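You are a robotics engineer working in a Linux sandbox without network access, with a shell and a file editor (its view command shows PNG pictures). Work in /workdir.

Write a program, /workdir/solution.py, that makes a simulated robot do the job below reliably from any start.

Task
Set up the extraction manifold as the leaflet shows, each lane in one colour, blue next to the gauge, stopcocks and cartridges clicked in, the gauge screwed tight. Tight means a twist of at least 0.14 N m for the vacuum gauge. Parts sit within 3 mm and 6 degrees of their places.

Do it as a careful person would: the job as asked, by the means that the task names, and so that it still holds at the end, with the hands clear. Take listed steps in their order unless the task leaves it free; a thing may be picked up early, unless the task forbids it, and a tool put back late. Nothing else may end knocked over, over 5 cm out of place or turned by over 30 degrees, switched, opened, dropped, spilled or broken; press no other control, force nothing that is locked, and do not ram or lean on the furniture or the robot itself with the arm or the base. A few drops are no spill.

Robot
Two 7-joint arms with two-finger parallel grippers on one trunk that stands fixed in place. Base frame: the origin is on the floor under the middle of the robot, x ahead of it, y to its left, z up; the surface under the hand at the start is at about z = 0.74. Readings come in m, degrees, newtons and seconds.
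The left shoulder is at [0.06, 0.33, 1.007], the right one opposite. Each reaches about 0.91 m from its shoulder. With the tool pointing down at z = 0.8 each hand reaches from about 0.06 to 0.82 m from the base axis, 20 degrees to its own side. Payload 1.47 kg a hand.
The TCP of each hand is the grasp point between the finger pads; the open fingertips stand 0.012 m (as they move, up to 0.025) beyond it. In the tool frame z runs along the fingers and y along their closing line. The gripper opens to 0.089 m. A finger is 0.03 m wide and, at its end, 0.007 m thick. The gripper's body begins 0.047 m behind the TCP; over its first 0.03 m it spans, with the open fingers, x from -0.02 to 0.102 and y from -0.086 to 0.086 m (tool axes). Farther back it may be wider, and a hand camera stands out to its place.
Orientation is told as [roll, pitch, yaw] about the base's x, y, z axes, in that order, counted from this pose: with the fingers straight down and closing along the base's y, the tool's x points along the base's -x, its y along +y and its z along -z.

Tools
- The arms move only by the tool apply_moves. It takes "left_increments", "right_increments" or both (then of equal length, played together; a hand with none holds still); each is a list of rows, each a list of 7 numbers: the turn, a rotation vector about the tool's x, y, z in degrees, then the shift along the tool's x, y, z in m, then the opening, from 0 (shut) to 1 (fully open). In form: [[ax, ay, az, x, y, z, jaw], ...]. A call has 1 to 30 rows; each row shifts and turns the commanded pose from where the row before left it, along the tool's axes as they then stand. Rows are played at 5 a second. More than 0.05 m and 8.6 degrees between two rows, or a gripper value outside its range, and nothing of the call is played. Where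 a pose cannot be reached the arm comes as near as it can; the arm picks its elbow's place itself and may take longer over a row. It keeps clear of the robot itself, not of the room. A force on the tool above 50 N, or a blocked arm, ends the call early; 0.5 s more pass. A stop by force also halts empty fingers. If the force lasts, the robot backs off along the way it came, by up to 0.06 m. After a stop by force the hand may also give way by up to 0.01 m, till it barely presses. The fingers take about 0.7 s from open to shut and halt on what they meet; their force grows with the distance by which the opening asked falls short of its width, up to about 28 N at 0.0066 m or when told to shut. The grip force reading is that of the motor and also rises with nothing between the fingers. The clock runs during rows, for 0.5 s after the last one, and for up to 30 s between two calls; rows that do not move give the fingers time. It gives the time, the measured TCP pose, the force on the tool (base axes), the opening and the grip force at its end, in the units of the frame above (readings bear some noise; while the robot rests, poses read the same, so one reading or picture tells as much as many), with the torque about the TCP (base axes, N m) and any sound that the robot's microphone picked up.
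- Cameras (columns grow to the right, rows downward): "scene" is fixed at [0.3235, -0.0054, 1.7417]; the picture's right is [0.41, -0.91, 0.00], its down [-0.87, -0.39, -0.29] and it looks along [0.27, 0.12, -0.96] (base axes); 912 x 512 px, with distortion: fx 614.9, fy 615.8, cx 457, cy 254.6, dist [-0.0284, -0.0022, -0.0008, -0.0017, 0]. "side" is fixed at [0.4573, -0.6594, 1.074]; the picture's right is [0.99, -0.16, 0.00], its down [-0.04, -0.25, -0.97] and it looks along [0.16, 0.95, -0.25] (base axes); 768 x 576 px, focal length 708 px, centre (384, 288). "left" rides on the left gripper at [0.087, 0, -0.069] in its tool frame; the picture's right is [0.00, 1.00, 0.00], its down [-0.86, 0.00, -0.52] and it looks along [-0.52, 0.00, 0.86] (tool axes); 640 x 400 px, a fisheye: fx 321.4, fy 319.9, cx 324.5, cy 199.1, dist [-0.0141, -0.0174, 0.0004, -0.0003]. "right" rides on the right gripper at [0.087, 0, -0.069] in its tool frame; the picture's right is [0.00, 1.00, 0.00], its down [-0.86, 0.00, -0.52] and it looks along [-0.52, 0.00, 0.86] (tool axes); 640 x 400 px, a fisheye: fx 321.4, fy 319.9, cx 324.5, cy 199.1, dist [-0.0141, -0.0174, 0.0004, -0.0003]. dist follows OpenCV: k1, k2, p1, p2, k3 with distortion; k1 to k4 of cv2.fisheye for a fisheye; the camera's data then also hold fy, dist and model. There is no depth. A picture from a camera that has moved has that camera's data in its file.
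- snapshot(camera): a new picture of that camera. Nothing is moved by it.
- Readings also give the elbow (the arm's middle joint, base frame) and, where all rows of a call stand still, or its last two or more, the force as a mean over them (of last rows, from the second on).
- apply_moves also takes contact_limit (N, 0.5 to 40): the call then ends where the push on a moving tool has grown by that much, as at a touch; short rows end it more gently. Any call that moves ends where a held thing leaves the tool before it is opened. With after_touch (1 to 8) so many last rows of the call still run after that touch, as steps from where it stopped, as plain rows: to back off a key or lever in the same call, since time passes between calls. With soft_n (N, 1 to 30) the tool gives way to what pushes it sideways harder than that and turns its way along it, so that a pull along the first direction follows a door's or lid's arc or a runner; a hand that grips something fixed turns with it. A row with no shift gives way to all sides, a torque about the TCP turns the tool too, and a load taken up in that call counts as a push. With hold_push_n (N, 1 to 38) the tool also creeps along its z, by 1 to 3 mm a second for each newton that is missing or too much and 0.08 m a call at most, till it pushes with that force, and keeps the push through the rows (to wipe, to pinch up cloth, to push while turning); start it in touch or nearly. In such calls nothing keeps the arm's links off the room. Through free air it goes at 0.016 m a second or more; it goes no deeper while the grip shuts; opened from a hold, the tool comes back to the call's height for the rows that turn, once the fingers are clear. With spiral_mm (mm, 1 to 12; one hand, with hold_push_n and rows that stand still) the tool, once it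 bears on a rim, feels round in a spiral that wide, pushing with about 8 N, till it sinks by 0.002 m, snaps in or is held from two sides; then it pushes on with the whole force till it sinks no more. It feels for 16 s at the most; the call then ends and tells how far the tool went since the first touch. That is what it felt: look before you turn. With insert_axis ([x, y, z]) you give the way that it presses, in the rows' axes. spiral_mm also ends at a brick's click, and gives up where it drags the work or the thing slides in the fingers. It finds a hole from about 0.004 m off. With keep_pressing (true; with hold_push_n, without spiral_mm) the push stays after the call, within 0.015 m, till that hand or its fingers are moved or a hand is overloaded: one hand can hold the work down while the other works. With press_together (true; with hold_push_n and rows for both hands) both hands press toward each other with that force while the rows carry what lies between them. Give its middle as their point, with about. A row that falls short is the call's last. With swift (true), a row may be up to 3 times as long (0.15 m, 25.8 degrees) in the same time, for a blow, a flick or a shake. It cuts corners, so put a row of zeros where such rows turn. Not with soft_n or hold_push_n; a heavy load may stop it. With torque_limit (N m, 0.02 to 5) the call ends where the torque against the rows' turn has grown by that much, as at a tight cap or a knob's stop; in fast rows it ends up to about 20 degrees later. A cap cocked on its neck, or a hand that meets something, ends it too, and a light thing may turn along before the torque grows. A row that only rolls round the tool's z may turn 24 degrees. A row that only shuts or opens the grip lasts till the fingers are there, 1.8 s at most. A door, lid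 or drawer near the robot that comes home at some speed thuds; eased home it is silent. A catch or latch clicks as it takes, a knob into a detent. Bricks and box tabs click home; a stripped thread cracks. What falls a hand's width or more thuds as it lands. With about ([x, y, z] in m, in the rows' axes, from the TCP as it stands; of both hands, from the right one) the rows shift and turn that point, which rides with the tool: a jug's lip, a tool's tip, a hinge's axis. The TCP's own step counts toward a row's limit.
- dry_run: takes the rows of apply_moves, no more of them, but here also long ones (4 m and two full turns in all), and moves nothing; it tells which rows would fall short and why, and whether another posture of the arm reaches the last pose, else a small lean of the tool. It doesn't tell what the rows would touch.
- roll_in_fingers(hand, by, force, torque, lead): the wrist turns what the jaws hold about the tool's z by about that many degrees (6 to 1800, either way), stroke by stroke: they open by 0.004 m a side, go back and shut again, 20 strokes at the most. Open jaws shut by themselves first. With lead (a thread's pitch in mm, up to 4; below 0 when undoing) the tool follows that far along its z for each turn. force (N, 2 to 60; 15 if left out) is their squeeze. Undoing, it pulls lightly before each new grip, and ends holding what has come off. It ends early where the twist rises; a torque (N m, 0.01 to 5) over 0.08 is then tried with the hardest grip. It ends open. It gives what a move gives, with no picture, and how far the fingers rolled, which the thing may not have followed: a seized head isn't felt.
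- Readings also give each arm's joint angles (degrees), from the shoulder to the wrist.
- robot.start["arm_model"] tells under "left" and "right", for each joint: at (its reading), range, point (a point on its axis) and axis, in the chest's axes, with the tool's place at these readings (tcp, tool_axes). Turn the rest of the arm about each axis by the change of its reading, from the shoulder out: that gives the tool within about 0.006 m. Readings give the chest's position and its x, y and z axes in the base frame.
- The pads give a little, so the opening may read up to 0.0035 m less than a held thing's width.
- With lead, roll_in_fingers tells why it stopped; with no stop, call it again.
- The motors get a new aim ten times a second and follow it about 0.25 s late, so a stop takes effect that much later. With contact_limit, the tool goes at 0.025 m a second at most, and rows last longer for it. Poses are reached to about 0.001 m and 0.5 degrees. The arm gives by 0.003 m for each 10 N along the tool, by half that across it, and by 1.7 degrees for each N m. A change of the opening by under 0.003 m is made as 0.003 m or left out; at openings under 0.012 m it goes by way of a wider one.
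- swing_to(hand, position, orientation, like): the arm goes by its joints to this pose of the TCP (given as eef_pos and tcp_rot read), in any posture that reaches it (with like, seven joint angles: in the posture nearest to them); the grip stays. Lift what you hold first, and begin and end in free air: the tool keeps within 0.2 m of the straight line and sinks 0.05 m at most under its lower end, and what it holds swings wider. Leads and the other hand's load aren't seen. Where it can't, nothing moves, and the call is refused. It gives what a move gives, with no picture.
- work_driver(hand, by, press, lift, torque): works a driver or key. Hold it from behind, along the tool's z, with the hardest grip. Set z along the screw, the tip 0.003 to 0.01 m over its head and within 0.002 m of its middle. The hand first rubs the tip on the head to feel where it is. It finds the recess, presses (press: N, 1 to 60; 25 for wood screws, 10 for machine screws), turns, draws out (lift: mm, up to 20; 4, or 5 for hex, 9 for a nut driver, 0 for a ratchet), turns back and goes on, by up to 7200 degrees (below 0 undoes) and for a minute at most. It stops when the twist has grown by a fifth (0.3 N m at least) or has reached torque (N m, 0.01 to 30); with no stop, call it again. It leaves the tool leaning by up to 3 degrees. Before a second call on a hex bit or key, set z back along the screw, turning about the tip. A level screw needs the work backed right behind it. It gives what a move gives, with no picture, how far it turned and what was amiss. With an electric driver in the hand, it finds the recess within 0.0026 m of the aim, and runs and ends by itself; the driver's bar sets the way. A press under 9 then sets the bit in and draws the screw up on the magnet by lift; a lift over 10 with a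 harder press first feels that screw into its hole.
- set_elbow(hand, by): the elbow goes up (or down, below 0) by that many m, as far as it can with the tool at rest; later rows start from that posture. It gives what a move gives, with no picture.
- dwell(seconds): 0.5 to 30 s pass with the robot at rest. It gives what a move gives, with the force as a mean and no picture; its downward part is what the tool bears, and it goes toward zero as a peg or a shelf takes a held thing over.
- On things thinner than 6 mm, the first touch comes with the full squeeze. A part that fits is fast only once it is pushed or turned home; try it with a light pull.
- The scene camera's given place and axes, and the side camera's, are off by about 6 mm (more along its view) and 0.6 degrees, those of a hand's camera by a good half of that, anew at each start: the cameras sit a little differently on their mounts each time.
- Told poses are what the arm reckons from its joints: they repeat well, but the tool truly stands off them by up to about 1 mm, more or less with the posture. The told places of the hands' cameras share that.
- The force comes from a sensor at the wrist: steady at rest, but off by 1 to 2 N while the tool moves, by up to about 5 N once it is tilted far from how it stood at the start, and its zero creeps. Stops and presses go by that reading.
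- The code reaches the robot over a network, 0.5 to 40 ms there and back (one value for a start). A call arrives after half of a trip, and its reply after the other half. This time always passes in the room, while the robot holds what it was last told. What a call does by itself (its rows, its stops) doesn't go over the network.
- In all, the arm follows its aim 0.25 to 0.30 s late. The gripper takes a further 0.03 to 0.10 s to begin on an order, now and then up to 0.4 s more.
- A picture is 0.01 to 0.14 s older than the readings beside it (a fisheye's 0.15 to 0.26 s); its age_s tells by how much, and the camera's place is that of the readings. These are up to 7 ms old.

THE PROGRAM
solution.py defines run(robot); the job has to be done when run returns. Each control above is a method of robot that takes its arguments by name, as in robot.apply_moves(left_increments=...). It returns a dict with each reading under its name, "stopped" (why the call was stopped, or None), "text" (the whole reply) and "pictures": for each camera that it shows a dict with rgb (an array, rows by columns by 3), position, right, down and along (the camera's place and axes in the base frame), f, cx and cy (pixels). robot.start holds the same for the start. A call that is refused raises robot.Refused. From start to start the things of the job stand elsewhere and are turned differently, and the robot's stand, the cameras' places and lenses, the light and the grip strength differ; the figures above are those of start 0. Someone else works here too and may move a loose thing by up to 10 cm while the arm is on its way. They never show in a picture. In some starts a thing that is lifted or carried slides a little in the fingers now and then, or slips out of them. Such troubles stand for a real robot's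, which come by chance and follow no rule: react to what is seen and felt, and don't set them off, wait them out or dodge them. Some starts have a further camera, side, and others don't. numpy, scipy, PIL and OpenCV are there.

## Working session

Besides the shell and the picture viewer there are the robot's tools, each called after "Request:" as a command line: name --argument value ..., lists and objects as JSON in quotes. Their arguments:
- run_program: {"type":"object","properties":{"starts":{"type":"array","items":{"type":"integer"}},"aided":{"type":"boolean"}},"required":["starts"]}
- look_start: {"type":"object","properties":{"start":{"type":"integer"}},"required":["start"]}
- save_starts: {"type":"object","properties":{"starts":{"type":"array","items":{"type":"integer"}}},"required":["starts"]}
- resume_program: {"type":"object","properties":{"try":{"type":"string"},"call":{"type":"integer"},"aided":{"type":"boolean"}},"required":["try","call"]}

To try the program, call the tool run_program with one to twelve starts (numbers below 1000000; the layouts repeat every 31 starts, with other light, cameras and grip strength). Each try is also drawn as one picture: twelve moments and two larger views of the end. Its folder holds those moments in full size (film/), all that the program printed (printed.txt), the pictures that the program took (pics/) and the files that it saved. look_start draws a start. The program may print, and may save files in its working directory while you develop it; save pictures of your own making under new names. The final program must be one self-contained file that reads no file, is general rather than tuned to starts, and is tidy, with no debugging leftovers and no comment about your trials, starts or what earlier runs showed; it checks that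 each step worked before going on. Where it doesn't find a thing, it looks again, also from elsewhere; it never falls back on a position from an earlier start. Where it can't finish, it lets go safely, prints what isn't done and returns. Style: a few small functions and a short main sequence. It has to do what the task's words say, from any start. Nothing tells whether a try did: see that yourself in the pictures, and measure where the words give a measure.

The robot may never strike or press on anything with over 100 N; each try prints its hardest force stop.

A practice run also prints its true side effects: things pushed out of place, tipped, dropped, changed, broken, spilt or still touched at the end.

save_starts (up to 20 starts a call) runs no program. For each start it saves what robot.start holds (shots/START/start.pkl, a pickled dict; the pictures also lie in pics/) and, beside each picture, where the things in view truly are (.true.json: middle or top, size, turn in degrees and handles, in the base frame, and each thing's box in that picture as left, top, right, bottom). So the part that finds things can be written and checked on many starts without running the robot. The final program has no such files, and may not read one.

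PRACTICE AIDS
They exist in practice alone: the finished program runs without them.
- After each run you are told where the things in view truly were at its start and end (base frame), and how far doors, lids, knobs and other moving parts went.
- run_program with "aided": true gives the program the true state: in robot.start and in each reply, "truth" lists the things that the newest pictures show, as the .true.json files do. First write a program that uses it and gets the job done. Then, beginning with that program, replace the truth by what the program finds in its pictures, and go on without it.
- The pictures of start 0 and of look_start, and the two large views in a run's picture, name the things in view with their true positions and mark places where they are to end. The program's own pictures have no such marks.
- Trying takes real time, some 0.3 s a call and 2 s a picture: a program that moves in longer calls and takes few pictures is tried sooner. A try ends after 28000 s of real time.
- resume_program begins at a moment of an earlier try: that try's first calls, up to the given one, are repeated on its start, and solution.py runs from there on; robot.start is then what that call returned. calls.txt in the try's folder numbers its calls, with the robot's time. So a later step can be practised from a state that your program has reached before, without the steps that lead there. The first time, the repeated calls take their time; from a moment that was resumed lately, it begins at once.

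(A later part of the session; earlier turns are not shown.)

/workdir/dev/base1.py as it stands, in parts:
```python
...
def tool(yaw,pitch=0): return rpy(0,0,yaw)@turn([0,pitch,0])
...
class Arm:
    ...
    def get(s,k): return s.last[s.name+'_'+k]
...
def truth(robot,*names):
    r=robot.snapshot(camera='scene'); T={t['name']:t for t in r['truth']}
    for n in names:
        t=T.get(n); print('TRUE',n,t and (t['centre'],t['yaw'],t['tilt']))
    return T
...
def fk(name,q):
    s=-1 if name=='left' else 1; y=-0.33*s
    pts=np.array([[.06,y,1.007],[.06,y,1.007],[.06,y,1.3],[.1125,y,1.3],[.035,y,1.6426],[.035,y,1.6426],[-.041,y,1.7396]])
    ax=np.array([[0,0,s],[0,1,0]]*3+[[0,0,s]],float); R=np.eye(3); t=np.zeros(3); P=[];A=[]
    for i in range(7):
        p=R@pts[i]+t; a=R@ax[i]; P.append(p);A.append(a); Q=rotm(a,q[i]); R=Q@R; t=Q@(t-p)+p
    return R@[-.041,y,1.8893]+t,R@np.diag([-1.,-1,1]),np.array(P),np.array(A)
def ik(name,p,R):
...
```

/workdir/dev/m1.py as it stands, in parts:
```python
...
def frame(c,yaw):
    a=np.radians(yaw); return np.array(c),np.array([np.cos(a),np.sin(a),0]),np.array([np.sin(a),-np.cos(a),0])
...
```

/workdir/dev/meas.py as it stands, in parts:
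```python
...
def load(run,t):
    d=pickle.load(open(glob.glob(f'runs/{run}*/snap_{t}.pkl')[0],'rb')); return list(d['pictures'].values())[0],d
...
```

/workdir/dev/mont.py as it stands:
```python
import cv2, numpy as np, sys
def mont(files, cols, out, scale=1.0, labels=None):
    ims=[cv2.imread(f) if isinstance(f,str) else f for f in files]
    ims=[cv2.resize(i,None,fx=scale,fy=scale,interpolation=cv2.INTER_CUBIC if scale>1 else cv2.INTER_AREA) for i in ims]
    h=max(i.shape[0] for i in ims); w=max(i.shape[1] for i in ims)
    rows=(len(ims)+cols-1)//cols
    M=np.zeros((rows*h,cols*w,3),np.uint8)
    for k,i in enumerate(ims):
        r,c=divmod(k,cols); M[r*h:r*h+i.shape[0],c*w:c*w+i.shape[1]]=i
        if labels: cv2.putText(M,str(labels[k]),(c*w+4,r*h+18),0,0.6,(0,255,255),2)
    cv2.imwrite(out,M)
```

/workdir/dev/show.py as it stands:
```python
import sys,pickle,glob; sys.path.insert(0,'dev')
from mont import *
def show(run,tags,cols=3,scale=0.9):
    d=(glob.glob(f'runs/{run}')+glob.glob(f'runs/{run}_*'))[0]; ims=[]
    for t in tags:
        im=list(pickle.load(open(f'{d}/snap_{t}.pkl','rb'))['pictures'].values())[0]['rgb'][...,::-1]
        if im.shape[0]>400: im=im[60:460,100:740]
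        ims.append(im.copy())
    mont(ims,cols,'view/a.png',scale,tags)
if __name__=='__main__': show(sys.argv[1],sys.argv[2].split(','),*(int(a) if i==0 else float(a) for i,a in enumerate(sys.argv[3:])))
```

View /workdir/view/a.png

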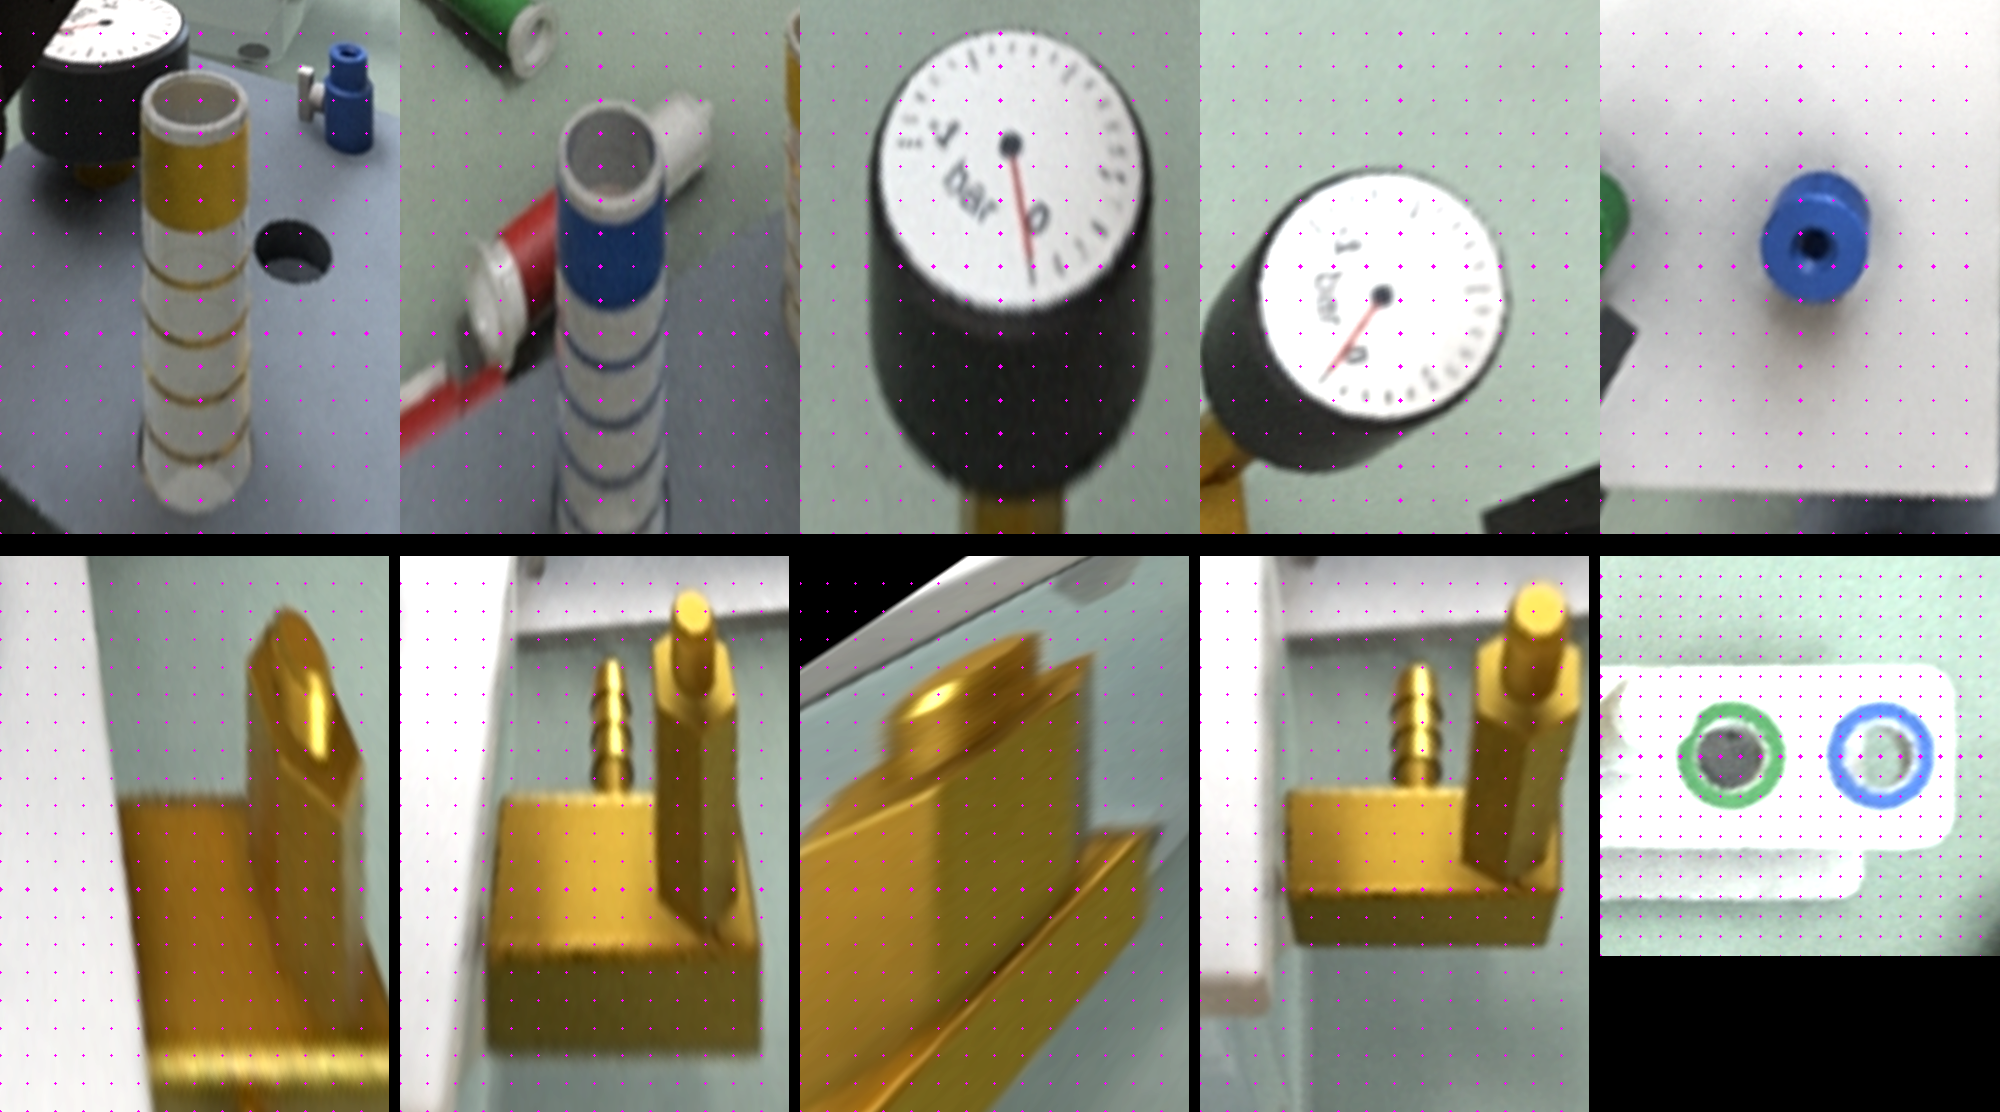

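```bash
mkdir -p /workdir/src && cd /workdir && cat > src/a_models.py <<'EOF'
"""Sets up the extraction manifold: rack, tubes, lid, gauge, stopcocks and cartridges.

Poses are 4 x 4 matrices in the base frame. Things are described as a few convex solids; they are found by
painting those solids as a camera would see them and matching the drawing with the picture.
"""
import itertools

import cv2
import numpy as np
from scipy.optimize import least_squares
from scipy.spatial.transform import Rotation

MM = 0.001
UP = np.array([0.0, 0.0, 1.0])
TABLE = 0.74
LANES = {'blue': 74, 'green': 35.5, 'yellow': -35.5, 'red': -74}  # mm along the tank, toward the gauge
HUES = {'blue': (219, 0.56), 'green': (123, 0.41), 'yellow': (44, 0.68), 'red': (3, 0.62)}  # hue, saturation


# ---------------------------------------------------------------- geometry

def pose(position=(0, 0, 0), axes=np.eye(3)):
    T = np.eye(4)
    T[:3, :3], T[:3, 3] = axes, position
    return T


def shift(x=0, y=0, z=0):
    """A shift in mm."""
    return pose(np.array([x, y, z]) * MM)


def turn(axis, degrees):
    return pose(axes=Rotation.from_euler(axis, degrees, degrees=True).as_matrix())


def flat(x, y, z, yaw):
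    return pose([x, y, z]) @ turn('z', yaw)


def carry(T, points):
    return np.asarray(points) @ T[:3, :3].T + T[:3, 3]


def bearing(v):
    return np.degrees(np.arctan2(v[1], v[0]))


def wrap(degrees):
    return (degrees + 180) % 360 - 180


def apart(A, B):
    """The distance between two poses, seen from above."""
    return np.linalg.norm(A[:2, 3] - B[:2, 3])


# ---------------------------------------------------------------- shapes (mm)

def rod(paint, z0, z1, radius, x=0, y=0):
    a = np.linspace(0, 2 * np.pi, 24, endpoint=False)
    return paint, MM * np.array([[x + radius * np.cos(t), y + radius * np.sin(t), z] for z in (z0, z1) for t in a])


def box(paint, xs, ys, zs):
    return paint, MM * np.array(list(itertools.product(xs, ys, zs)))


HANDLE = [box('light', (6.4, 10), (-3, 3), (6, 12)), box('light', (10, 13.2), (-1.6, 1.6), (2.5, 15.5))]
BRASS = [box('yellow', (99, 147), (-9, 9), (32, 50)), box('yellow', (119, 126), (9, 34), (38, 44)),
         rod('yellow', 50, 100, 8, 137), rod('yellow', 100, 111, 4, 137)]
FEET = [[rod('dark', 1.5, 2, 6.5, x, y)] for x in (-85, 85) for y in (-30, 30)]
RINGS = [[rod(c, 39.8, 40, 13.2, x), rod('none', 40, 40.2, 10.2, x)] for c, x in LANES.items()]
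PORTS = [[rod(c, 30, 37, 7.5, x)] for c, x in LANES.items()]


def shape(kind, colour=None):
    """The solids of a thing. Its z axis points up as it is fitted; x points to the gauge, or a stopcock's handle."""
    return {
        'stopcock': lambda: [rod(colour, -7, 0, 2), rod(colour, 0, 16, 6.5), rod(colour, 16, 24, 5.2)],
        'cartridge': lambda: [rod('light', -6, 0, 2), rod('light', 0, 22.5, 7.5), rod(colour, 22.5, 59.5, 7.5),
                              rod('light', 59.5, 62.5, 7.5), rod('light', 62.5, 64, 9.5)],
        'tube': lambda: [rod('light', 2, 52, 8), rod(colour, 52, 66, 8), rod('light', 66, 68, 8)],
        'gauge': lambda: [rod('dark', 12, 35.8, 21), rod('light', 35.8, 36, 19.5)],
        'rack': lambda: [box('light', (-91.5, 91.5), (-23, 23), (37, 39))] + sum(RINGS, []),
        'lid': lambda: sum(PORTS, []) + [rod('dark', 36, 56, 11)],
        'tank': lambda: BRASS + sum(FEET, []),
        'tray': lambda: [box('slate', (-122, 122), (-60, 60), (0, 22))],
    }[kind]()

EOF
cat > src/b_vision.py <<'EOF'

# ---------------------------------------------------------------- seeing

class View:
    """One picture and the pose of its camera (x to the right, y down, z along the view)."""

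    def __init__(self, picture, camera):
        self.picture, self.camera, self.layers = picture, camera, {}
        self.rgb = cv2.GaussianBlur(picture['rgb'].astype(np.float32), (0, 0), 0.6)

    @property
    def eye(self):
        return self.camera[:3, 3]

    def pixels(self, points):
        pic, k = self.picture, self.picture['dist']
        x, y, z = np.moveaxis((points - self.eye) @ self.camera[:3, :3], -1, 0)
        if pic['model'] == 'fisheye':
            r = np.hypot(x, y) + 1e-9
            t = np.arctan2(r, z)
            gain = t * np.polyval([*k[3::-1], 1], np.minimum(t, 1.3) ** 2) / r
            u, v = x * gain, y * gain
        else:
            x, y = x / z, y / z
            rr = x * x + y * y
            gain = np.polyval([k[4], k[1], k[0], 1], rr)
            u = x * gain + 2 * k[2] * x * y + k[3] * (rr + 2 * x * x)
            v = y * gain + 2 * k[3] * x * y + k[2] * (rr + 2 * y * y)
        return np.stack([pic['f'] * u + pic['cx'], pic['fy'] * v + pic['cy']], -1)

    def onto(self, points, z):
        """Where the rays through these points meet the level z."""
        ray = np.asarray(points) - self.eye
        return self.eye + ray * (z - self.eye[2]) / np.minimum(ray[..., 2:], -0.01)

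    def layer(self, name):
        """How much each pixel looks like a paint, from 0 to 1; 'tone' is its brightness."""
        if name not in self.layers:
            top = self.rgb.max(-1)
            if name == 'tone':
                layer = np.log(self.rgb.mean(-1) + 8) / 0.3
            elif name == 'slate':
                blue = cv2.GaussianBlur((self.rgb[..., 2] - self.rgb[..., 1]) / (top + 20), (0, 0), 1)
                layer = np.clip((blue - np.median(blue[top > 70]) - 0.05) / 0.07, 0, 1)
            else:
                hue, strength = HUES[name]
                off = np.abs(wrap(cv2.cvtColor(self.rgb, cv2.COLOR_RGB2HSV)[..., 0] - hue))
                saturation = (top - self.rgb.min(-1)) / (top + 20) / strength
                layer = np.clip((saturation - 0.42) / 0.33, 0, 1) * np.clip(((40 if name == 'green' else 22) - off) / 8, 0, 1)
            self.layers[name] = layer.astype(np.float32)
        return self.layers[name]

    def from_above(self, names, corner, size, z, step):
        """The layers, resampled on the level z: columns run along x and rows along y."""
        x, y = np.meshgrid(corner[0] + step * np.arange(size[0]), corner[1] + step * np.arange(size[1]))
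        where = self.pixels(np.stack([x, y, np.full_like(x, z)], -1)).astype(np.float32)
        return [cv2.remap(self.layer(name), where, None, cv2.INTER_LINEAR) for name in names]

    def spots(self, colour, z):
        """The middles of the patches of a colour over the bench, taken to lie on the level z."""
        corner, step = np.array([0.15, -0.55]), 1.5 * MM
        mask = self.from_above([colour], corner, (560, 800), z, step)[0] > 0.3
        _, _, stats, middles = cv2.connectedComponentsWithStats(cv2.dilate(mask.astype(np.uint8), np.ones((3, 3))))
        return [np.array([*(corner + step * m), z]) for m, s in zip(middles[1:], stats[1:]) if 25 < s[4] < 3000]


def edges(image):
    return np.tanh((cv2.GaussianBlur(image, (0, 0), 1) - cv2.GaussianBlur(image, (0, 0), 4)) / 0.15)


def summit(values):
    """Where a parabola through three values has its top, counted from the middle one."""
    a, b, c = values
    return np.clip(0.5 * (a - c) / min(a - 2 * b + c, -1e-9), -1, 1)


def match(view, solids, T, reach, step, floor=0.0):
    """Slides a drawing of the solids over the picture. Returns how well it fits at best (up to 1) and the pose there."""
    placed = [(paint, np.maximum(carry(T, points), [-9, -9, floor])) for paint, points in solids]
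    placed.sort(key=lambda solid: -np.linalg.norm(solid[1].mean(0) - view.eye))
    z = np.mean([points[:, 2].mean() for paint, points in placed])
    outlines = [(paint, view.onto(points, z)[:, :2]) for paint, points in placed]
    extent = np.vstack([outline for _, outline in outlines])
    corner = extent.min(0) - 8 * step
    size = np.minimum(np.ptp(extent, axis=0) / step + 17, 600).astype(int)
    names = {'tone' if paint in ('light', 'dark') else paint for paint, _ in solids} - {'none'}
    pad = int(reach / step) + 1
    patches = view.from_above(names, corner - pad * step, size + 2 * pad, z, step)
    fit, full = 0, 1e-9
    for name, patch in zip(names, patches):
        drawing = np.zeros(size[::-1], np.float32)
        for paint, outline in outlines:
            value = {'light': 1, 'dark': -1}.get(paint, 0) if name == 'tone' else int(paint == name)
            cv2.fillConvexPoly(drawing, cv2.convexHull(np.int32((outline - corner) / step * 16)), value, cv2.LINE_8, 4)
        drawing, weight = edges(drawing), 0.4 if name == 'tone' else 1
        fit = fit + weight * cv2.matchTemplate(edges(patch), drawing, cv2.TM_CCORR)
        full += weight * np.sum(drawing ** 2)
    row, col = np.add(np.unravel_index(fit[1:-1, 1:-1].argmax(), (2 * pad - 1,) * 2), 1)
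    slide = np.array([col + summit(fit[row, col - 1:col + 2]), row + summit(fit[row - 1:row + 2, col])]) - pad
    return fit[row, col] / full, pose([*slide * step, 0]) @ T


def best(matches):
    return max(matches, key=lambda m: m[0], default=(0, None))


def swivel(view, solids, T, degrees, step, floor=0.0):
    """Improves a pose by turning it about the vertical, in steps that are halved from the given one."""
    found = match(view, solids, T, 5 * step, step, floor)
    for angle in (degrees, degrees / 2, degrees / 4, degrees / 8):
        middle = pose(carry(found[1], np.vstack([points for _, points in solids]).mean(0)))
        tries = [middle @ turn('z', a) @ np.linalg.inv(middle) @ found[1] for a in (-angle, angle)]
        found = best([found] + [match(view, solids, T, 3 * step, step, floor) for T in tries])
    return found


def sightings(view, marks, T, reach):
    """For each mark that is clearly seen: its middle on the thing, and its ray in the camera's frame."""
    seen = []
    for mark in marks:
        score, found = match(view, mark, match(view, mark, T, reach, 0.7 * MM)[1], 1.5 * MM, 0.35 * MM)
        if score > (0.25 if mark[0][0] == 'dark' else 0.5):
            middle = np.mean([points.mean(0) for _, points in mark], 0)
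            ray = carry(np.linalg.inv(view.camera), carry(found, middle))
            seen.append((view, middle, ray / np.linalg.norm(ray)))
    return seen


def adjust(seen, T, height_doubt=0.5 * MM, mount_doubt=1e-4):
    """Fits a level thing's pose, and a correction of the camera's mount, to sightings of its marks.

    Returns both, and how many sightings agree with them."""
    def unpack(x):
        return (pose(x[:3] * MM) @ T @ turn('z', x[3]),
                pose(x[4:7] * MM, Rotation.from_rotvec(x[7:], degrees=True).as_matrix()))

    def misses(x):
        thing, mount = unpack(x)
        points = [carry(np.linalg.inv(view.camera @ mount), carry(thing, middle)) for view, middle, _ in seen]
        return np.array([p / np.linalg.norm(p) - ray for p, (_, _, ray) in zip(points, seen)]) / 0.002

    doubts = np.array([30, 30, height_doubt / MM, 10, *np.multiply([3, 3, 5, 0.4, 0.4, 0.4], mount_doubt)])
    x = least_squares(lambda x: np.r_[misses(x * doubts).ravel(), x], np.zeros(10), loss='soft_l1').x * doubts
    return (*unpack(x), int(np.sum(np.linalg.norm(misses(x), axis=-1) < 4)) if seen else 0)

EOF
cat > dev/vt.py <<'EOF'
import pickle,glob,sys,time
sys.path.insert(0,'dev')
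from mont import mont
for f in sorted(glob.glob('/workdir/src/[a-y]_*.py')): exec(compile(open(f).read(),f,'exec'))
np.set_printoptions(precision=2,suppress=True,linewidth=170)
NOM=pose([0.087,0,-0.069],np.array([[0,1,0],[-0.8557,0,-0.5175],[-0.5175,0,0.8557]]).T)
def told(pic): return View(pic,pose(pic['position'],np.array([pic['right'],pic['down'],pic['along']]).T))
def snap(run,t,mount=np.eye(4)):
    d=pickle.load(open(glob.glob(f'/workdir/runs/{run}/snap_{t}.pkl')[0],'rb')); cam,pic=list(d['pictures'].items())[0]
    v=View(pic,pose(d['p'],d['R'])@NOM@mount) if cam in('left','right') else told(pic)
    v.truth={x['name']:x for x in d.get('truth',[])}; v.tool=pose(d['p'],d['R']); return v
def draw(v,things,scale=1):
    im=cv2.resize(v.picture['rgb'][...,::-1],None,fx=scale,fy=scale,interpolation=cv2.INTER_CUBIC)
    for solids,T in things:
        for p,pts in solids:
            uv=(v.pixels(carry(T,pts))+0.5)*scale-0.5
            cv2.polylines(im,[cv2.convexHull(np.int32(uv*16))],True,(255,0,255),1,cv2.LINE_AA,4)
    return im
EOF
cat > dev/t1.py <<'EOF'
from vt import *
M={}
for s in (1,5,9,13,23,27):
    run=f'008_start{s}'; t0=time.time()
    vs=[snap(run,'rack%d'%k) for k in range(3)]; t=vs[0].truth['tube rack']; T0=flat(*t['centre'][:2],TABLE,t['yaw'])
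    seen=sum([sightings(v,RINGS,T0,0.012) for v in vs],[])
    T,mount,n=adjust(seen,T0,0.2*MM,1); M[s]=mount
    print(s,len(seen),n,'rack',(T-T0)[:3,3]*1000,'%.2f'%wrap(bearing(T[:,0])-t['yaw']),'mount',mount[:3,3]*1000,Rotation.from_matrix(mount[:3,:3]).as_rotvec(degrees=True),'%.2fs'%(time.time()-t0))
    for k in range(3):
        v=snap(run,'rack%d'%k,mount); sn=sightings(v,RINGS,T,0.004); print('    ',[((v.onto(carry(v.camera,r),0.78)-carry(T,m))[:2]*1000).round(2).tolist() for _,m,r in sn])
    for tag,name,marks,off in (('tank0','manifold tank',FEET,-24.5),('tank1','manifold tank',FEET,-24.5),('lid','manifold lid',PORTS,0)):
        v=snap(run,tag,mount); t=v.truth[name]; T0=flat(*t['centre'][:2],TABLE,t['yaw'])@shift(off); sn=sightings(v,marks,T0,0.008); T,_,n=adjust(sn,T0,3*MM)
        print('   ',tag,len(sn),n,(np.linalg.inv(T0)@T)[:3,3]*1000,'%.2f'%wrap(bearing(T[:,0])-t['yaw']),[(carry(np.linalg.inv(T),v.onto(carry(v.camera,r),carry(T,m)[2]))[:2]*1000).round(1).tolist() for _,m,r in sn])
pickle.dump(M,open('dev/mounts008.pkl','wb'))
EOF
python3 dev/t1.py
```

```text
1 12 12 rack [-0.42 -0.02 -0.01] -0.38 mount [ 1.97  2.48 -2.39] [-0.15  0.09 -0.  ] 0.41s
     [[-0.03, -0.07], [0.02, -0.1], [0.03, -0.05], [0.01, -0.09]]
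     [[-0.02, -0.0], [0.02, -0.01], [0.08, 0.13], [0.03, 0.12]]
     [[0.09, 0.03], [0.02, 0.0], [0.04, -0.04], [0.07, -0.07]]
    tank0 4 4 [ 0.36 -3.08  5.22] -0.70 [[-85.1, -29.8], [-85.2, 29.8], [85.1, -29.8], [85.2, 29.8]]
    tank1 4 4 [ 1.29 -0.07  5.79] -0.69 [[-85.1, -29.8], [-85.3, 29.8], [85.2, -29.8], [85.2, 29.8]]
    lid 3 3 [-0.35  0.64  0.96] -0.63 [[74.1, 0.0], [35.5, -0.0], [-35.6, 0.0]]
5 12 12 rack [ 0.35  0.35 -0.01] -0.06 mount [-1.94  1.85 -7.37] [0.05 0.08 0.1 ] 0.37s
     [[-0.13, -0.23], [-0.11, -0.13], [-0.06, -0.0], [0.02, -0.0]]
     [[-0.23, 0.17], [-0.08, 0.12], [0.04, -0.02], [0.06, 0.04]]
     [[0.23, 0.02], [0.12, 0.04], [0.12, -0.05], [-0.02, -0.13]]
    tank0 4 4 [ 1.83 -2.62  5.58] 0.51 [[-85.2, -29.8], [-85.1, 29.6], [85.0, -29.9], [85.3, 30.0]]
    tank1 4 4 [0.77 0.02 6.42] 0.44 [[-85.0, -29.9], [-85.3, 29.9], [85.2, -29.8], [85.1, 29.8]]
    lid 3 3 [0.71 0.47 0.73] 0.28 [[35.6, 0.0], [-35.6, -0.0], [-74.0, 0.0]]
9 10 10 rack [ 0.6   0.77 -0.01] -0.43 mount [2.87 4.48 0.16] [-0.12  0.07 -0.02] 0.39s
     [[0.06, -0.06], [-0.01, -0.07]]
     [[-0.08, 0.01], [-0.06, 0.06], [-0.05, 0.03]]
     [[0.01, 0.04], [0.03, 0.0]]
    tank0 4 4 [ 1.66 -1.93  5.73] -0.15 [[-85.2, -29.8], [-85.1, 29.8], [85.1, -29.8], [85.2, 29.8]]
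    tank1 4 4 [0.99 0.79 6.48] -0.13 [[-85.2, -29.8], [-85.2, 29.7], [85.1, -29.8], [85.3, 29.8]]
    lid 4 4 [-1.57  1.1   1.68] 0.17 [[74.1, 0.0], [35.5, -0.0], [-35.5, 0.0], [-74.1, -0.0]]
13 12 12 rack [-0.39  0.42 -0.01] 0.46 mount [-0.24  1.39 -8.95] [-0.02  0.13  0.08] 0.38s
     [[0.02, 0.01], [0.06, -0.04], [0.37, -0.09], [0.13, -0.19]]
     [[0.03, 0.03], [-0.05, -0.05], [-0.05, -0.14], [-0.1, -0.11]]
     [[-0.06, -0.13], [0.02, -0.03], [-0.06, 0.28], [-0.11, 0.19]]
    tank0 4 4 [ 1.8  -2.88  5.09] 0.29 [[-85.2, -29.8], [-85.1, 29.6], [85.0, -29.8], [85.3, 29.9]]
    tank1 4 4 [0.74 0.06 5.98] 0.25 [[-85.3, -29.8], [-85.2, 29.8], [85.2, -29.7], [85.2, 29.8]]
    lid 4 4 [ 0.75 -0.93  0.79] 0.51 [[74.1, -0.0], [35.4, 0.0], [-35.6, 0.1], [-73.9, -0.1]]
23 11 11 rack [-0.04  0.35 -0.01] 0.34 mount [ 2.38  0.54 -5.45] [-0.2   0.17  0.03] 0.39s
     [[-0.05, -0.2], [-0.14, -0.27], [-0.22, -0.35]]
     [[-0.1, 0.18], [-0.08, 0.25], [-0.12, 0.0]]
     [[0.21, -0.0], [0.13, -0.02], [0.07, -0.09]]
    tank0 4 4 [1.97 1.52 4.95] 0.68 [[-85.2, -29.9], [-85.1, 29.8], [85.1, -29.7], [85.1, 29.8]]
    tank1 4 4 [ 1.34 -0.65  5.95] 0.72 [[-85.3, -29.8], [-85.2, 29.8], [85.2, -29.6], [85.3, 29.7]]
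    lid 4 4 [ 0.91 -0.67  0.64] -0.01 [[74.1, 0.0], [35.4, -0.0], [-35.5, 0.0], [-74.0, -0.0]]
27 12 12 rack [ 0.22  0.52 -0.01] 0.06 mount [-0.67  1.49 -2.59] [-0.    0.05  0.05] 0.38s
     [[0.27, 0.13], [-0.08, -0.08], [-0.04, 0.04], [0.03, 0.06]]
     [[0.01, -0.02], [0.02, -0.07], [0.06, 0.02], [0.08, -0.01]]
     [[-0.04, 0.04], [-0.06, 0.02], [0.01, -0.06], [-0.06, -0.13]]
    tank0 4 4 [ 1.63 -2.29  4.91] 0.26 [[-85.2, -29.9], [-85.1, 29.8], [85.0, -29.8], [85.3, 29.8]]
    tank1 4 4 [ 0.9  -0.26  5.28] 0.22 [[-85.3, -29.7], [-85.1, 29.7], [85.2, -29.8], [85.1, 29.7]]
    lid 4 4 [1.   0.06 0.76] 0.67 [[74.0, -0.0], [35.5, 0.1], [-35.5, -0.0], [-74.0, 0.0]]
```

```bash
cd /workdir && cat > dev/t2.py <<'EOF'
from vt import *
M=pickle.load(open('dev/mounts008.pkl','rb'))
for s in (1,5,9,13,23,27):
    run=f'008_start{s}'; vs=[snap(run,t,M[s]) for t in ('tank0','tank1')]; t=vs[0].truth['manifold tank']; T0=flat(*t['centre'][:2],TABLE,t['yaw'])@shift(-24)
    seen=sum([sightings(v,FEET,T0,0.008) for v in vs],[])
    def f(x):
        T=T0@shift(*x[:2])@turn('z',x[2]); o=[]
        for v,m,r in seen:
            P=carry(T,np.array([np.sign(m[0])*x[3],np.sign(m[1])*x[4],x[5]])*MM); o+=list((v.onto(carry(v.camera,r),P[2])-P)[:2]/MM)
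        return o
    r=least_squares(f,[0,0,0,85,30,2]); T=T0@shift(*r.x[:2])@turn('z',r.x[2])
    print(s,r.x,'%.2f'%np.std(r.fun),end=' | ')
    for v in vs:
        sc,F=match(v,BRASS,T,0.005,0.35*MM); print('%.2f'%sc,(np.linalg.inv(T)@F)[:2,3]/MM,end=' ')
    print()
    if s==23: ims=[draw(v,[(BRASS,T)],3) for v in vs]; ims=[i[int(u[1]*3)-150 if u[1]>50 else 0:,:][:330,max(0,int(u[0]*3)-200):][:,:400] for i,u in zip(ims,[v.pixels(carry(T,[.13,0,.07])) for v in vs])]
for t in ('gs_c','g_out','lenheld','g_hover'):
    v=snap('010*',t); T=flat(0.4545,-0.0636,TABLE,-1); sc,F=match(v,BRASS,T,0.008,0.35*MM); u=v.pixels(carry(T,[.13,0,.07])); i=draw(v,[(BRASS,F)],3); ims.append(i[max(0,int(u[1]*3)-170):,:][:330,max(0,int(u[0]*3)-200):][:,:400]); print(sc)
mont(ims,3,'view/a.png',1.3)
EOF
python3 dev/t2.py
```

```text
1 [ 0.44  0.88 -0.69 87.91 30.74 -1.35] 0.13 | 0.13 [ 0.16 -2.23] 0.14 [5.92 1.97] 
5 [ 0.93  0.51  0.48 87.21 30.56  1.24] 0.60 | 0.11 [ 2.95 -1.28] 0.16 [6.11 2.16] 
9 [-0.3   1.92 -0.15 87.83 30.72 -0.46] 0.10 | 0.16 [ 2.21 -1.11] 0.13 [2.96 2.39] 
13 [ 0.29  0.96  0.27 87.68 30.65 -0.72] 0.38 | 0.12 [ 0.28 -2.73] 0.14 [1.67 2.17] 
23 [ 0.49 -1.38  0.71 87.13 30.45  1.04] 0.22 | 0.17 [1.35 0.45] 0.20 [ 1.19 -2.1 ] 
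27 [ 0.3   0.39  0.23 86.93 30.39  1.34] 0.21 | 0.12 [-1.   -4.15] 0.15 [1.44 2.89] 
0.34064454
0.5298314
0.12092705
0.44574216
```

View /workdir/view/a.png

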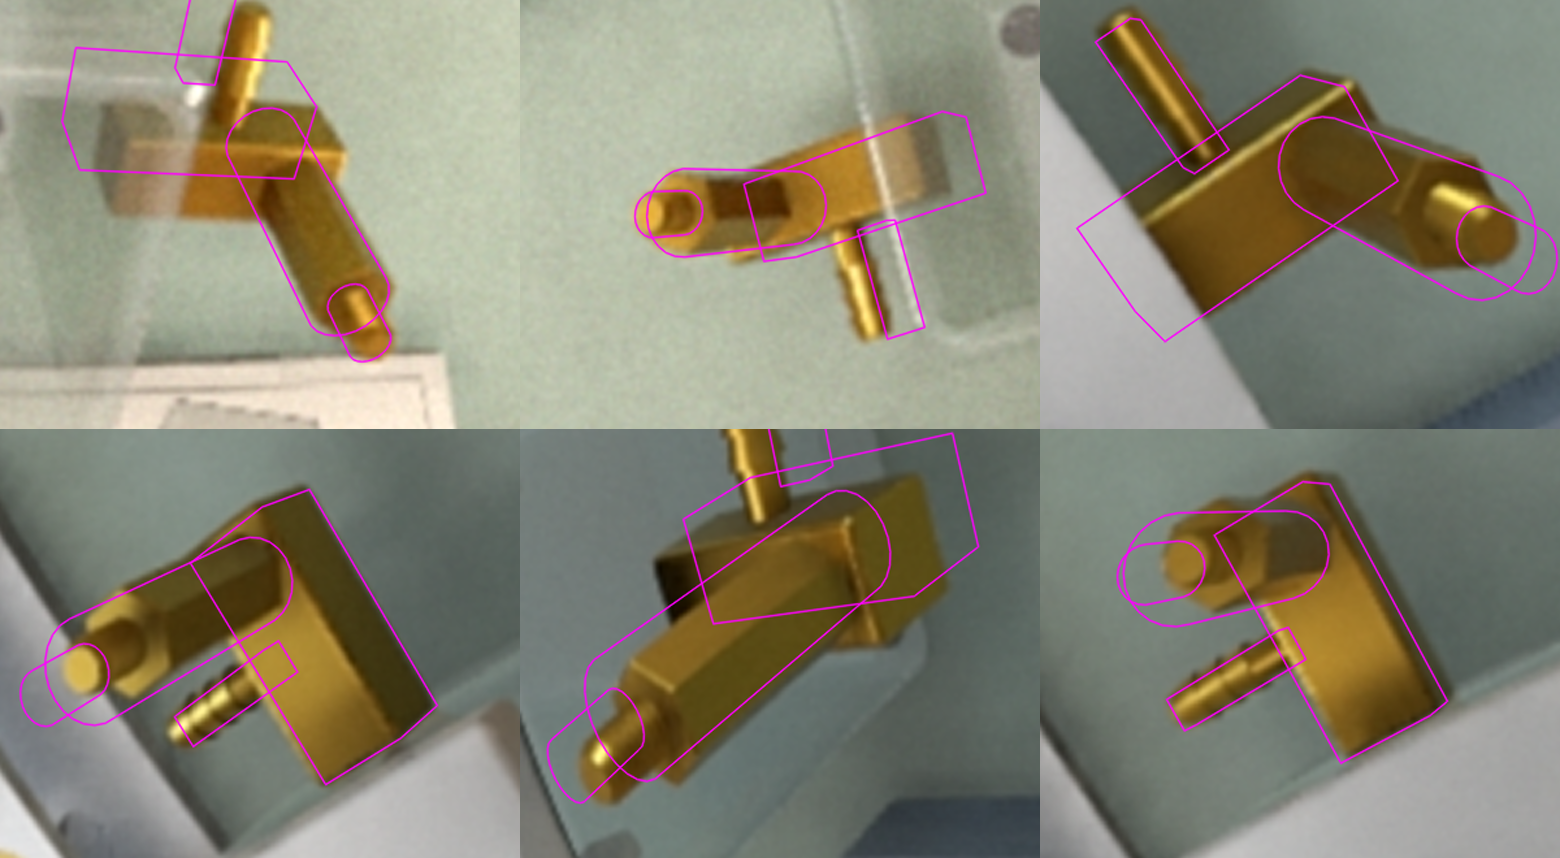

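```bash
cd /workdir && sed -i "s/FEET = .*/FEET = [[rod('dark', 1, 1.5, 6.5, x, y)] for x in (-87, 87) for y in (-30.5, 30.5)]/; s/PORTS = .*/PORTS = [[rod(c, 30.5, 38, 7.5, x)] for c, x in LANES.items()]/" src/a_models.py && cat > dev/t3.py <<'EOF'
from vt import *
M=pickle.load(open('dev/mounts008.pkl','rb')); V=[]
for s in (1,5,9,13,23,27):
    run=f'008_start{s}'; vs=[snap(run,t,M[s]) for t in ('tank0','tank1')]; t=vs[0].truth['manifold tank']; T0=flat(*t['centre'][:2],TABLE,t['yaw'])@shift(-24)
    for v in vs:
        T=adjust(sightings(v,FEET,T0,0.008),T0,2*MM)[0]; V.append((v,T)); print((np.linalg.inv(T0)@T)[:3,3]/MM,end=' ')
    print()
def model(p): return [box('yellow',(99,p[0]),(-p[1],p[1]),(p[2],p[3])),box('yellow',(p[4]-3.2,p[4]+3.2),(9,p[5]),(p[6]-2.5,p[6]+2.5)),rod('yellow',p[3],p[7],p[8],p[9]),rod('yellow',p[7],p[10],p[11],p[9])]
def score(p,step): return np.mean([match(v,model(p),T,0,step)[0] for v,T in V])
p=np.array([147,9,44,62,122,34,53,100,8,137,111,4.])
for step,ds in ((1*MM,(3,1.5)),(0.4*MM,(1,0.5))):
  s0=score(p,step)
  for d in ds:
    for rep in range(2):
      for i in range(len(p)):
        for sg in (1,-1):
            while True:
                q=p.copy(); q[i]+=sg*d; s=score(q,step)
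                if s>s0: p,s0=q,s
                else: break
    print(p,s0)
for v,T in V:
    sc,F=match(v,model(p),T,0.005,0.35*MM); sc2,F2=match(v,model(p)[2:],T,0.005,0.35*MM); print('%.2f'%sc,(np.linalg.inv(T)@F)[:2,3]/MM,'%.2f'%sc2,(np.linalg.inv(T)@F2)[:2,3]/MM)
EOF
python3 dev/t3.py
```

```text
[ 0.18 -0.52  0.32] [ 0.61  0.61 -0.03] 
[1.67 0.03 0.59] [0.14 0.65 0.38] 
[0.17 0.69 0.79] [-0.11  1.64  0.54] 
[ 0.93 -0.11  0.14] [-0.12  0.75  0.03] 
[ 0.82 -1.25  0.07] [ 0.22 -1.34  0.09] 
[0.55 0.41 0.07] [ 0.02  0.44 -0.45] 
[147.   6.  47.  68. 125.  31.  53.  97.   5. 137. 111.   4.] 0.5061403
[147.    6.   47.   68.  125.   31.   54.5 101.5   6.5 137.  112.5   2.5] 0.5591688
[147.    7.   48.   68.  125.   33.   54.5 101.5   6.5 137.  112.5   2.5] 0.4343607
[146.5   7.5  49.5  66.5 124.5  32.5  56.  101.5   6.5 137.  112.    3. ] 0.45859173
0.46 [-0.01 -0.08] 0.66 [-0.   -0.04]
0.21 [ 0.47 -0.4 ] 0.18 [-4.47 -2.79]
0.44 [-0.04  0.01] 0.66 [-0.56 -0.45]
0.22 [ 0.69 -0.15] 0.20 [-3.81 -2.44]
0.48 [-0.33 -0.63] 0.44 [ 0.13 -0.13]
0.49 [ 0.29 -0.23] 0.52 [ 1.86 -0.21]
0.45 [-0.61 -0.04] 0.56 [-0.76 -0.26]
0.48 [ 0.24 -0.19] 0.51 [ 0.65 -0.7 ]
0.54 [0.01 0.25] 0.55 [0.32 0.01]
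0.52 [ 0.06 -0.06] 0.50 [0.84 0.12]
0.50 [-0.4  -0.61] 0.64 [-0.21 -0.86]
0.50 [-0.    0.12] 0.49 [ 0.14 -0.25]
```

```bash
cd /workdir && sed -n 14,34p runs/010_start28/calls.txt | cut -c1-200; ls runs/010_start28 | head -30 | tr '\n' ' '; python3 - <<'EOF'
import sys; sys.path.insert(0,'dev')
from base1 import *
np.set_printoptions(precision=3,suppress=True)
def path(a,b):
    q0=ik('right',*a); q1=ik('right',*b); print(q0.round(0),q1.round(0))
    for t in np.linspace(0,1,7): print(fk('right',np.radians(q0+(q1-q0)*t))[0],end=' ')
    print()
path((np.array([0.71,-0.108,0.855]),tool(-92)),(np.array([0.40,-0.27,0.86]),tool(-92)))
path((np.array([0.33,-0.66,1.0]),tool(180)),(np.array([0.71,-0.108,0.86]),tool(-92)))
EOF
```

```text
14 30.0 s snapshot
15 34.4 s swing_to
16 35.5 s apply_moves
17 38.0 s apply_moves
18 39.3 s apply_moves
19 40.8 s apply_moves
20 40.9 s snapshot
21 44.3 s swing_to
22 45.9 s apply_moves
23 47.2 s apply_moves
24 48.5 s apply_moves
25 49.9 s apply_moves
26 49.9 s snapshot
27 51.9 s swing_to
28 52.7 s apply_moves
29 52.7 s snapshot
30 54.6 s swing_to
31 55.3 s apply_moves
32 55.4 s snapshot
33 59.2 s swing_to
34 60.0 s apply_moves
calls.txt film film.png pics printed.txt snap_g_held.pkl snap_g_hover.pkl snap_g_in.pkl snap_g_out.pkl snap_g_pre.pkl snap_gc0.pkl snap_gs_a.pkl snap_gs_c.pkl snap_gs_d.pkl snap_gs_f.pkl snap_lenheld.pkl snap_y_held.pkl snap_y_hover.pkl snap_y_in.pkl snap_y_out.pkl snap_y_pre.pkl snap_ys0.pkl snap_ys1.pkl snap_ys2.pkl snap_ys3.pkl solution.py [ 19.  52.   0.  58.   0.  70. -69.] [ 10. -14.   0. 151.   0.  43. -78.]
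[ 0.71  -0.108  0.855] [ 0.681 -0.136  0.876] [ 0.641 -0.164  0.89 ] [ 0.591 -0.193  0.896] [ 0.533 -0.221  0.894] [ 0.468 -0.247  0.882] [ 0.4  -0.27  0.86] 
[-51.  -9.   0. 122.   0.  68. -51.] [ 19.  52.   0.  58.   0.  70. -69.]
[ 0.33 -0.66  1.  ] [ 0.432 -0.632  0.997] [ 0.53  -0.575  0.986] [ 0.616 -0.489  0.965] [ 0.679 -0.377  0.937] [ 0.712 -0.247  0.901] [ 0.71  -0.108  0.86 ] 
```

View /workdir/runs/010_start28/film.png

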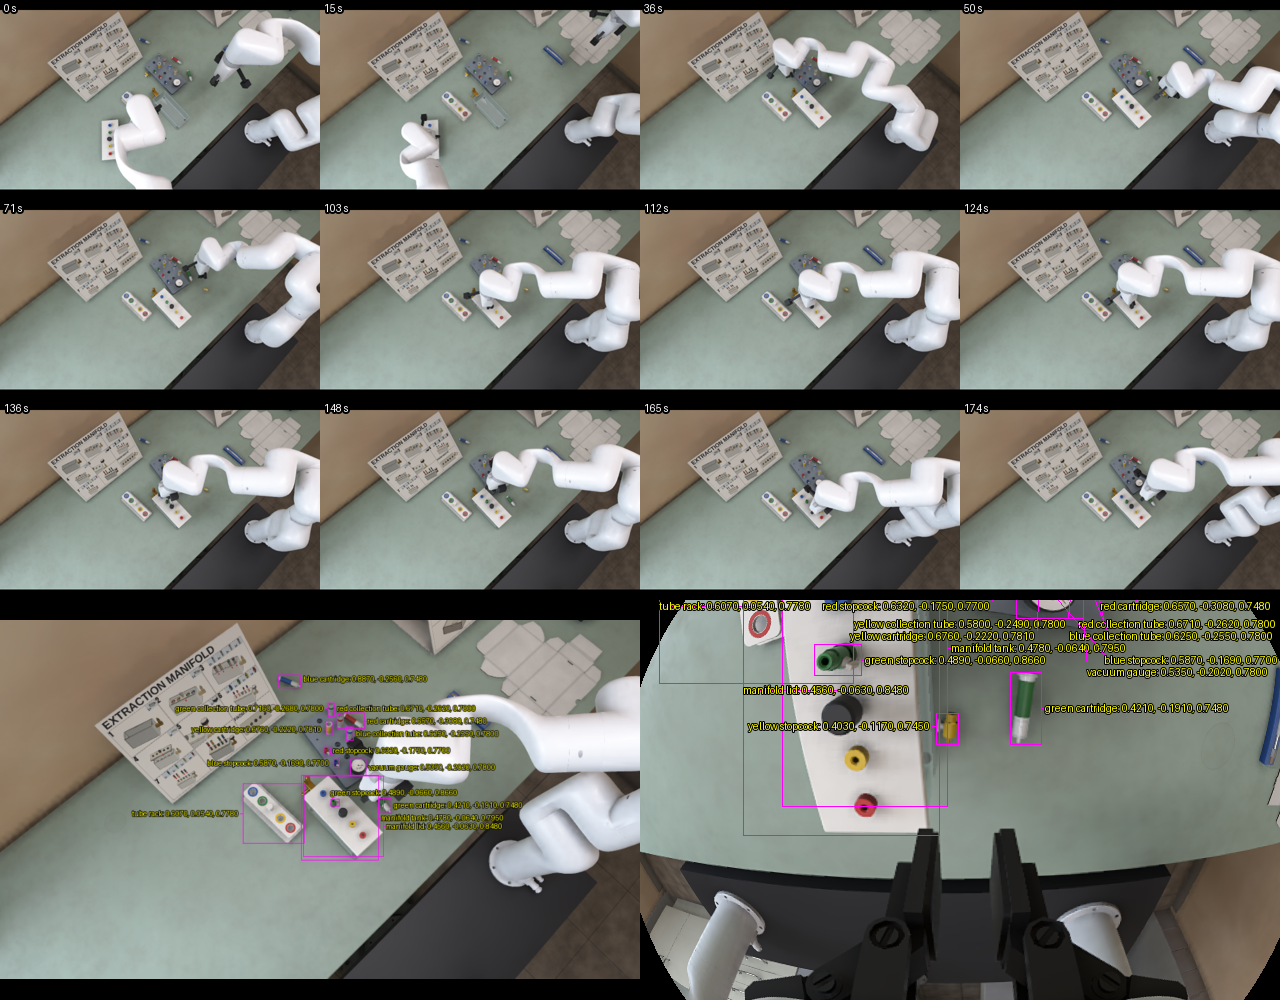

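```bash
cd /workdir && python3 - <<'EOF'
import pickle
for t in ('lenheld','ys0','ys1','ys2','ys3','gc0','gs_a','g_pre','y_out'):
    d=pickle.load(open(f'runs/010_start28/snap_{t}.pkl','rb'))
    print(t,d['p'],[(x['name'][:9],x['centre'][:2],x['yaw']) for x in d['truth'] if x['name'] in ('parts block','vacuum gauge','green stopcock','yellow stopcock')])
EOF
python3 dev/show.py 010 ys0,ys1,ys2,ys3,gc0,gs_a 3 0.7
```

```text
lenheld [ 0.7094 -0.1078  0.8536] [('yellow st', [0.709, -0.114], 83.0), ('green sto', [0.684, -0.155], -90.0), ('vacuum ga', [0.546, -0.195], -90.0)]
ys0 [ 0.3996 -0.3206  0.7722] [('yellow st', [0.4, -0.276], 88.0), ('green sto', [0.678, -0.182], -98.0), ('vacuum ga', [0.535, -0.202], -98.0)]
ys1 [ 0.3813 -0.3149  0.7581] [('yellow st', [0.4, -0.276], 88.0), ('green sto', [0.678, -0.182], -98.0), ('vacuum ga', [0.535, -0.202], -98.0)]
ys2 [ 0.3994 -0.2312  0.7719] [('yellow st', [0.4, -0.276], 88.0), ('green sto', [0.678, -0.182], -98.0), ('vacuum ga', [0.535, -0.202], -98.0)]
ys3 [ 0.4421 -0.2912  0.772 ] [('yellow st', [0.409, -0.304], -68.0), ('green sto', [0.678, -0.182], -98.0), ('vacuum ga', [0.535, -0.202], -98.0)]
gc0 [ 0.5127 -0.3397  0.7901] [('yellow st', [0.409, -0.304], -68.0), ('green sto', [0.678, -0.182], -98.0), ('vacuum ga', [0.535, -0.202], -98.0)]
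gs_a [ 0.6817 -0.1827  0.8302] [('yellow st', [0.409, -0.304], -68.0), ('green sto', [0.678, -0.182], -98.0), ('vacuum ga', [0.535, -0.202], -98.0)]
g_pre [ 0.5402 -0.298   0.8   ] [('yellow st', [0.409, -0.304], -68.0), ('green sto', [0.488, -0.068], -29.0), ('vacuum ga', [0.535, -0.202], -98.0)]
y_out [ 0.4197 -0.1356  0.8785] [('yellow st', [0.403, -0.117], 81.0), ('green sto', [0.489, -0.066], -29.0), ('vacuum ga', [0.535, -0.202], -98.0)]
```

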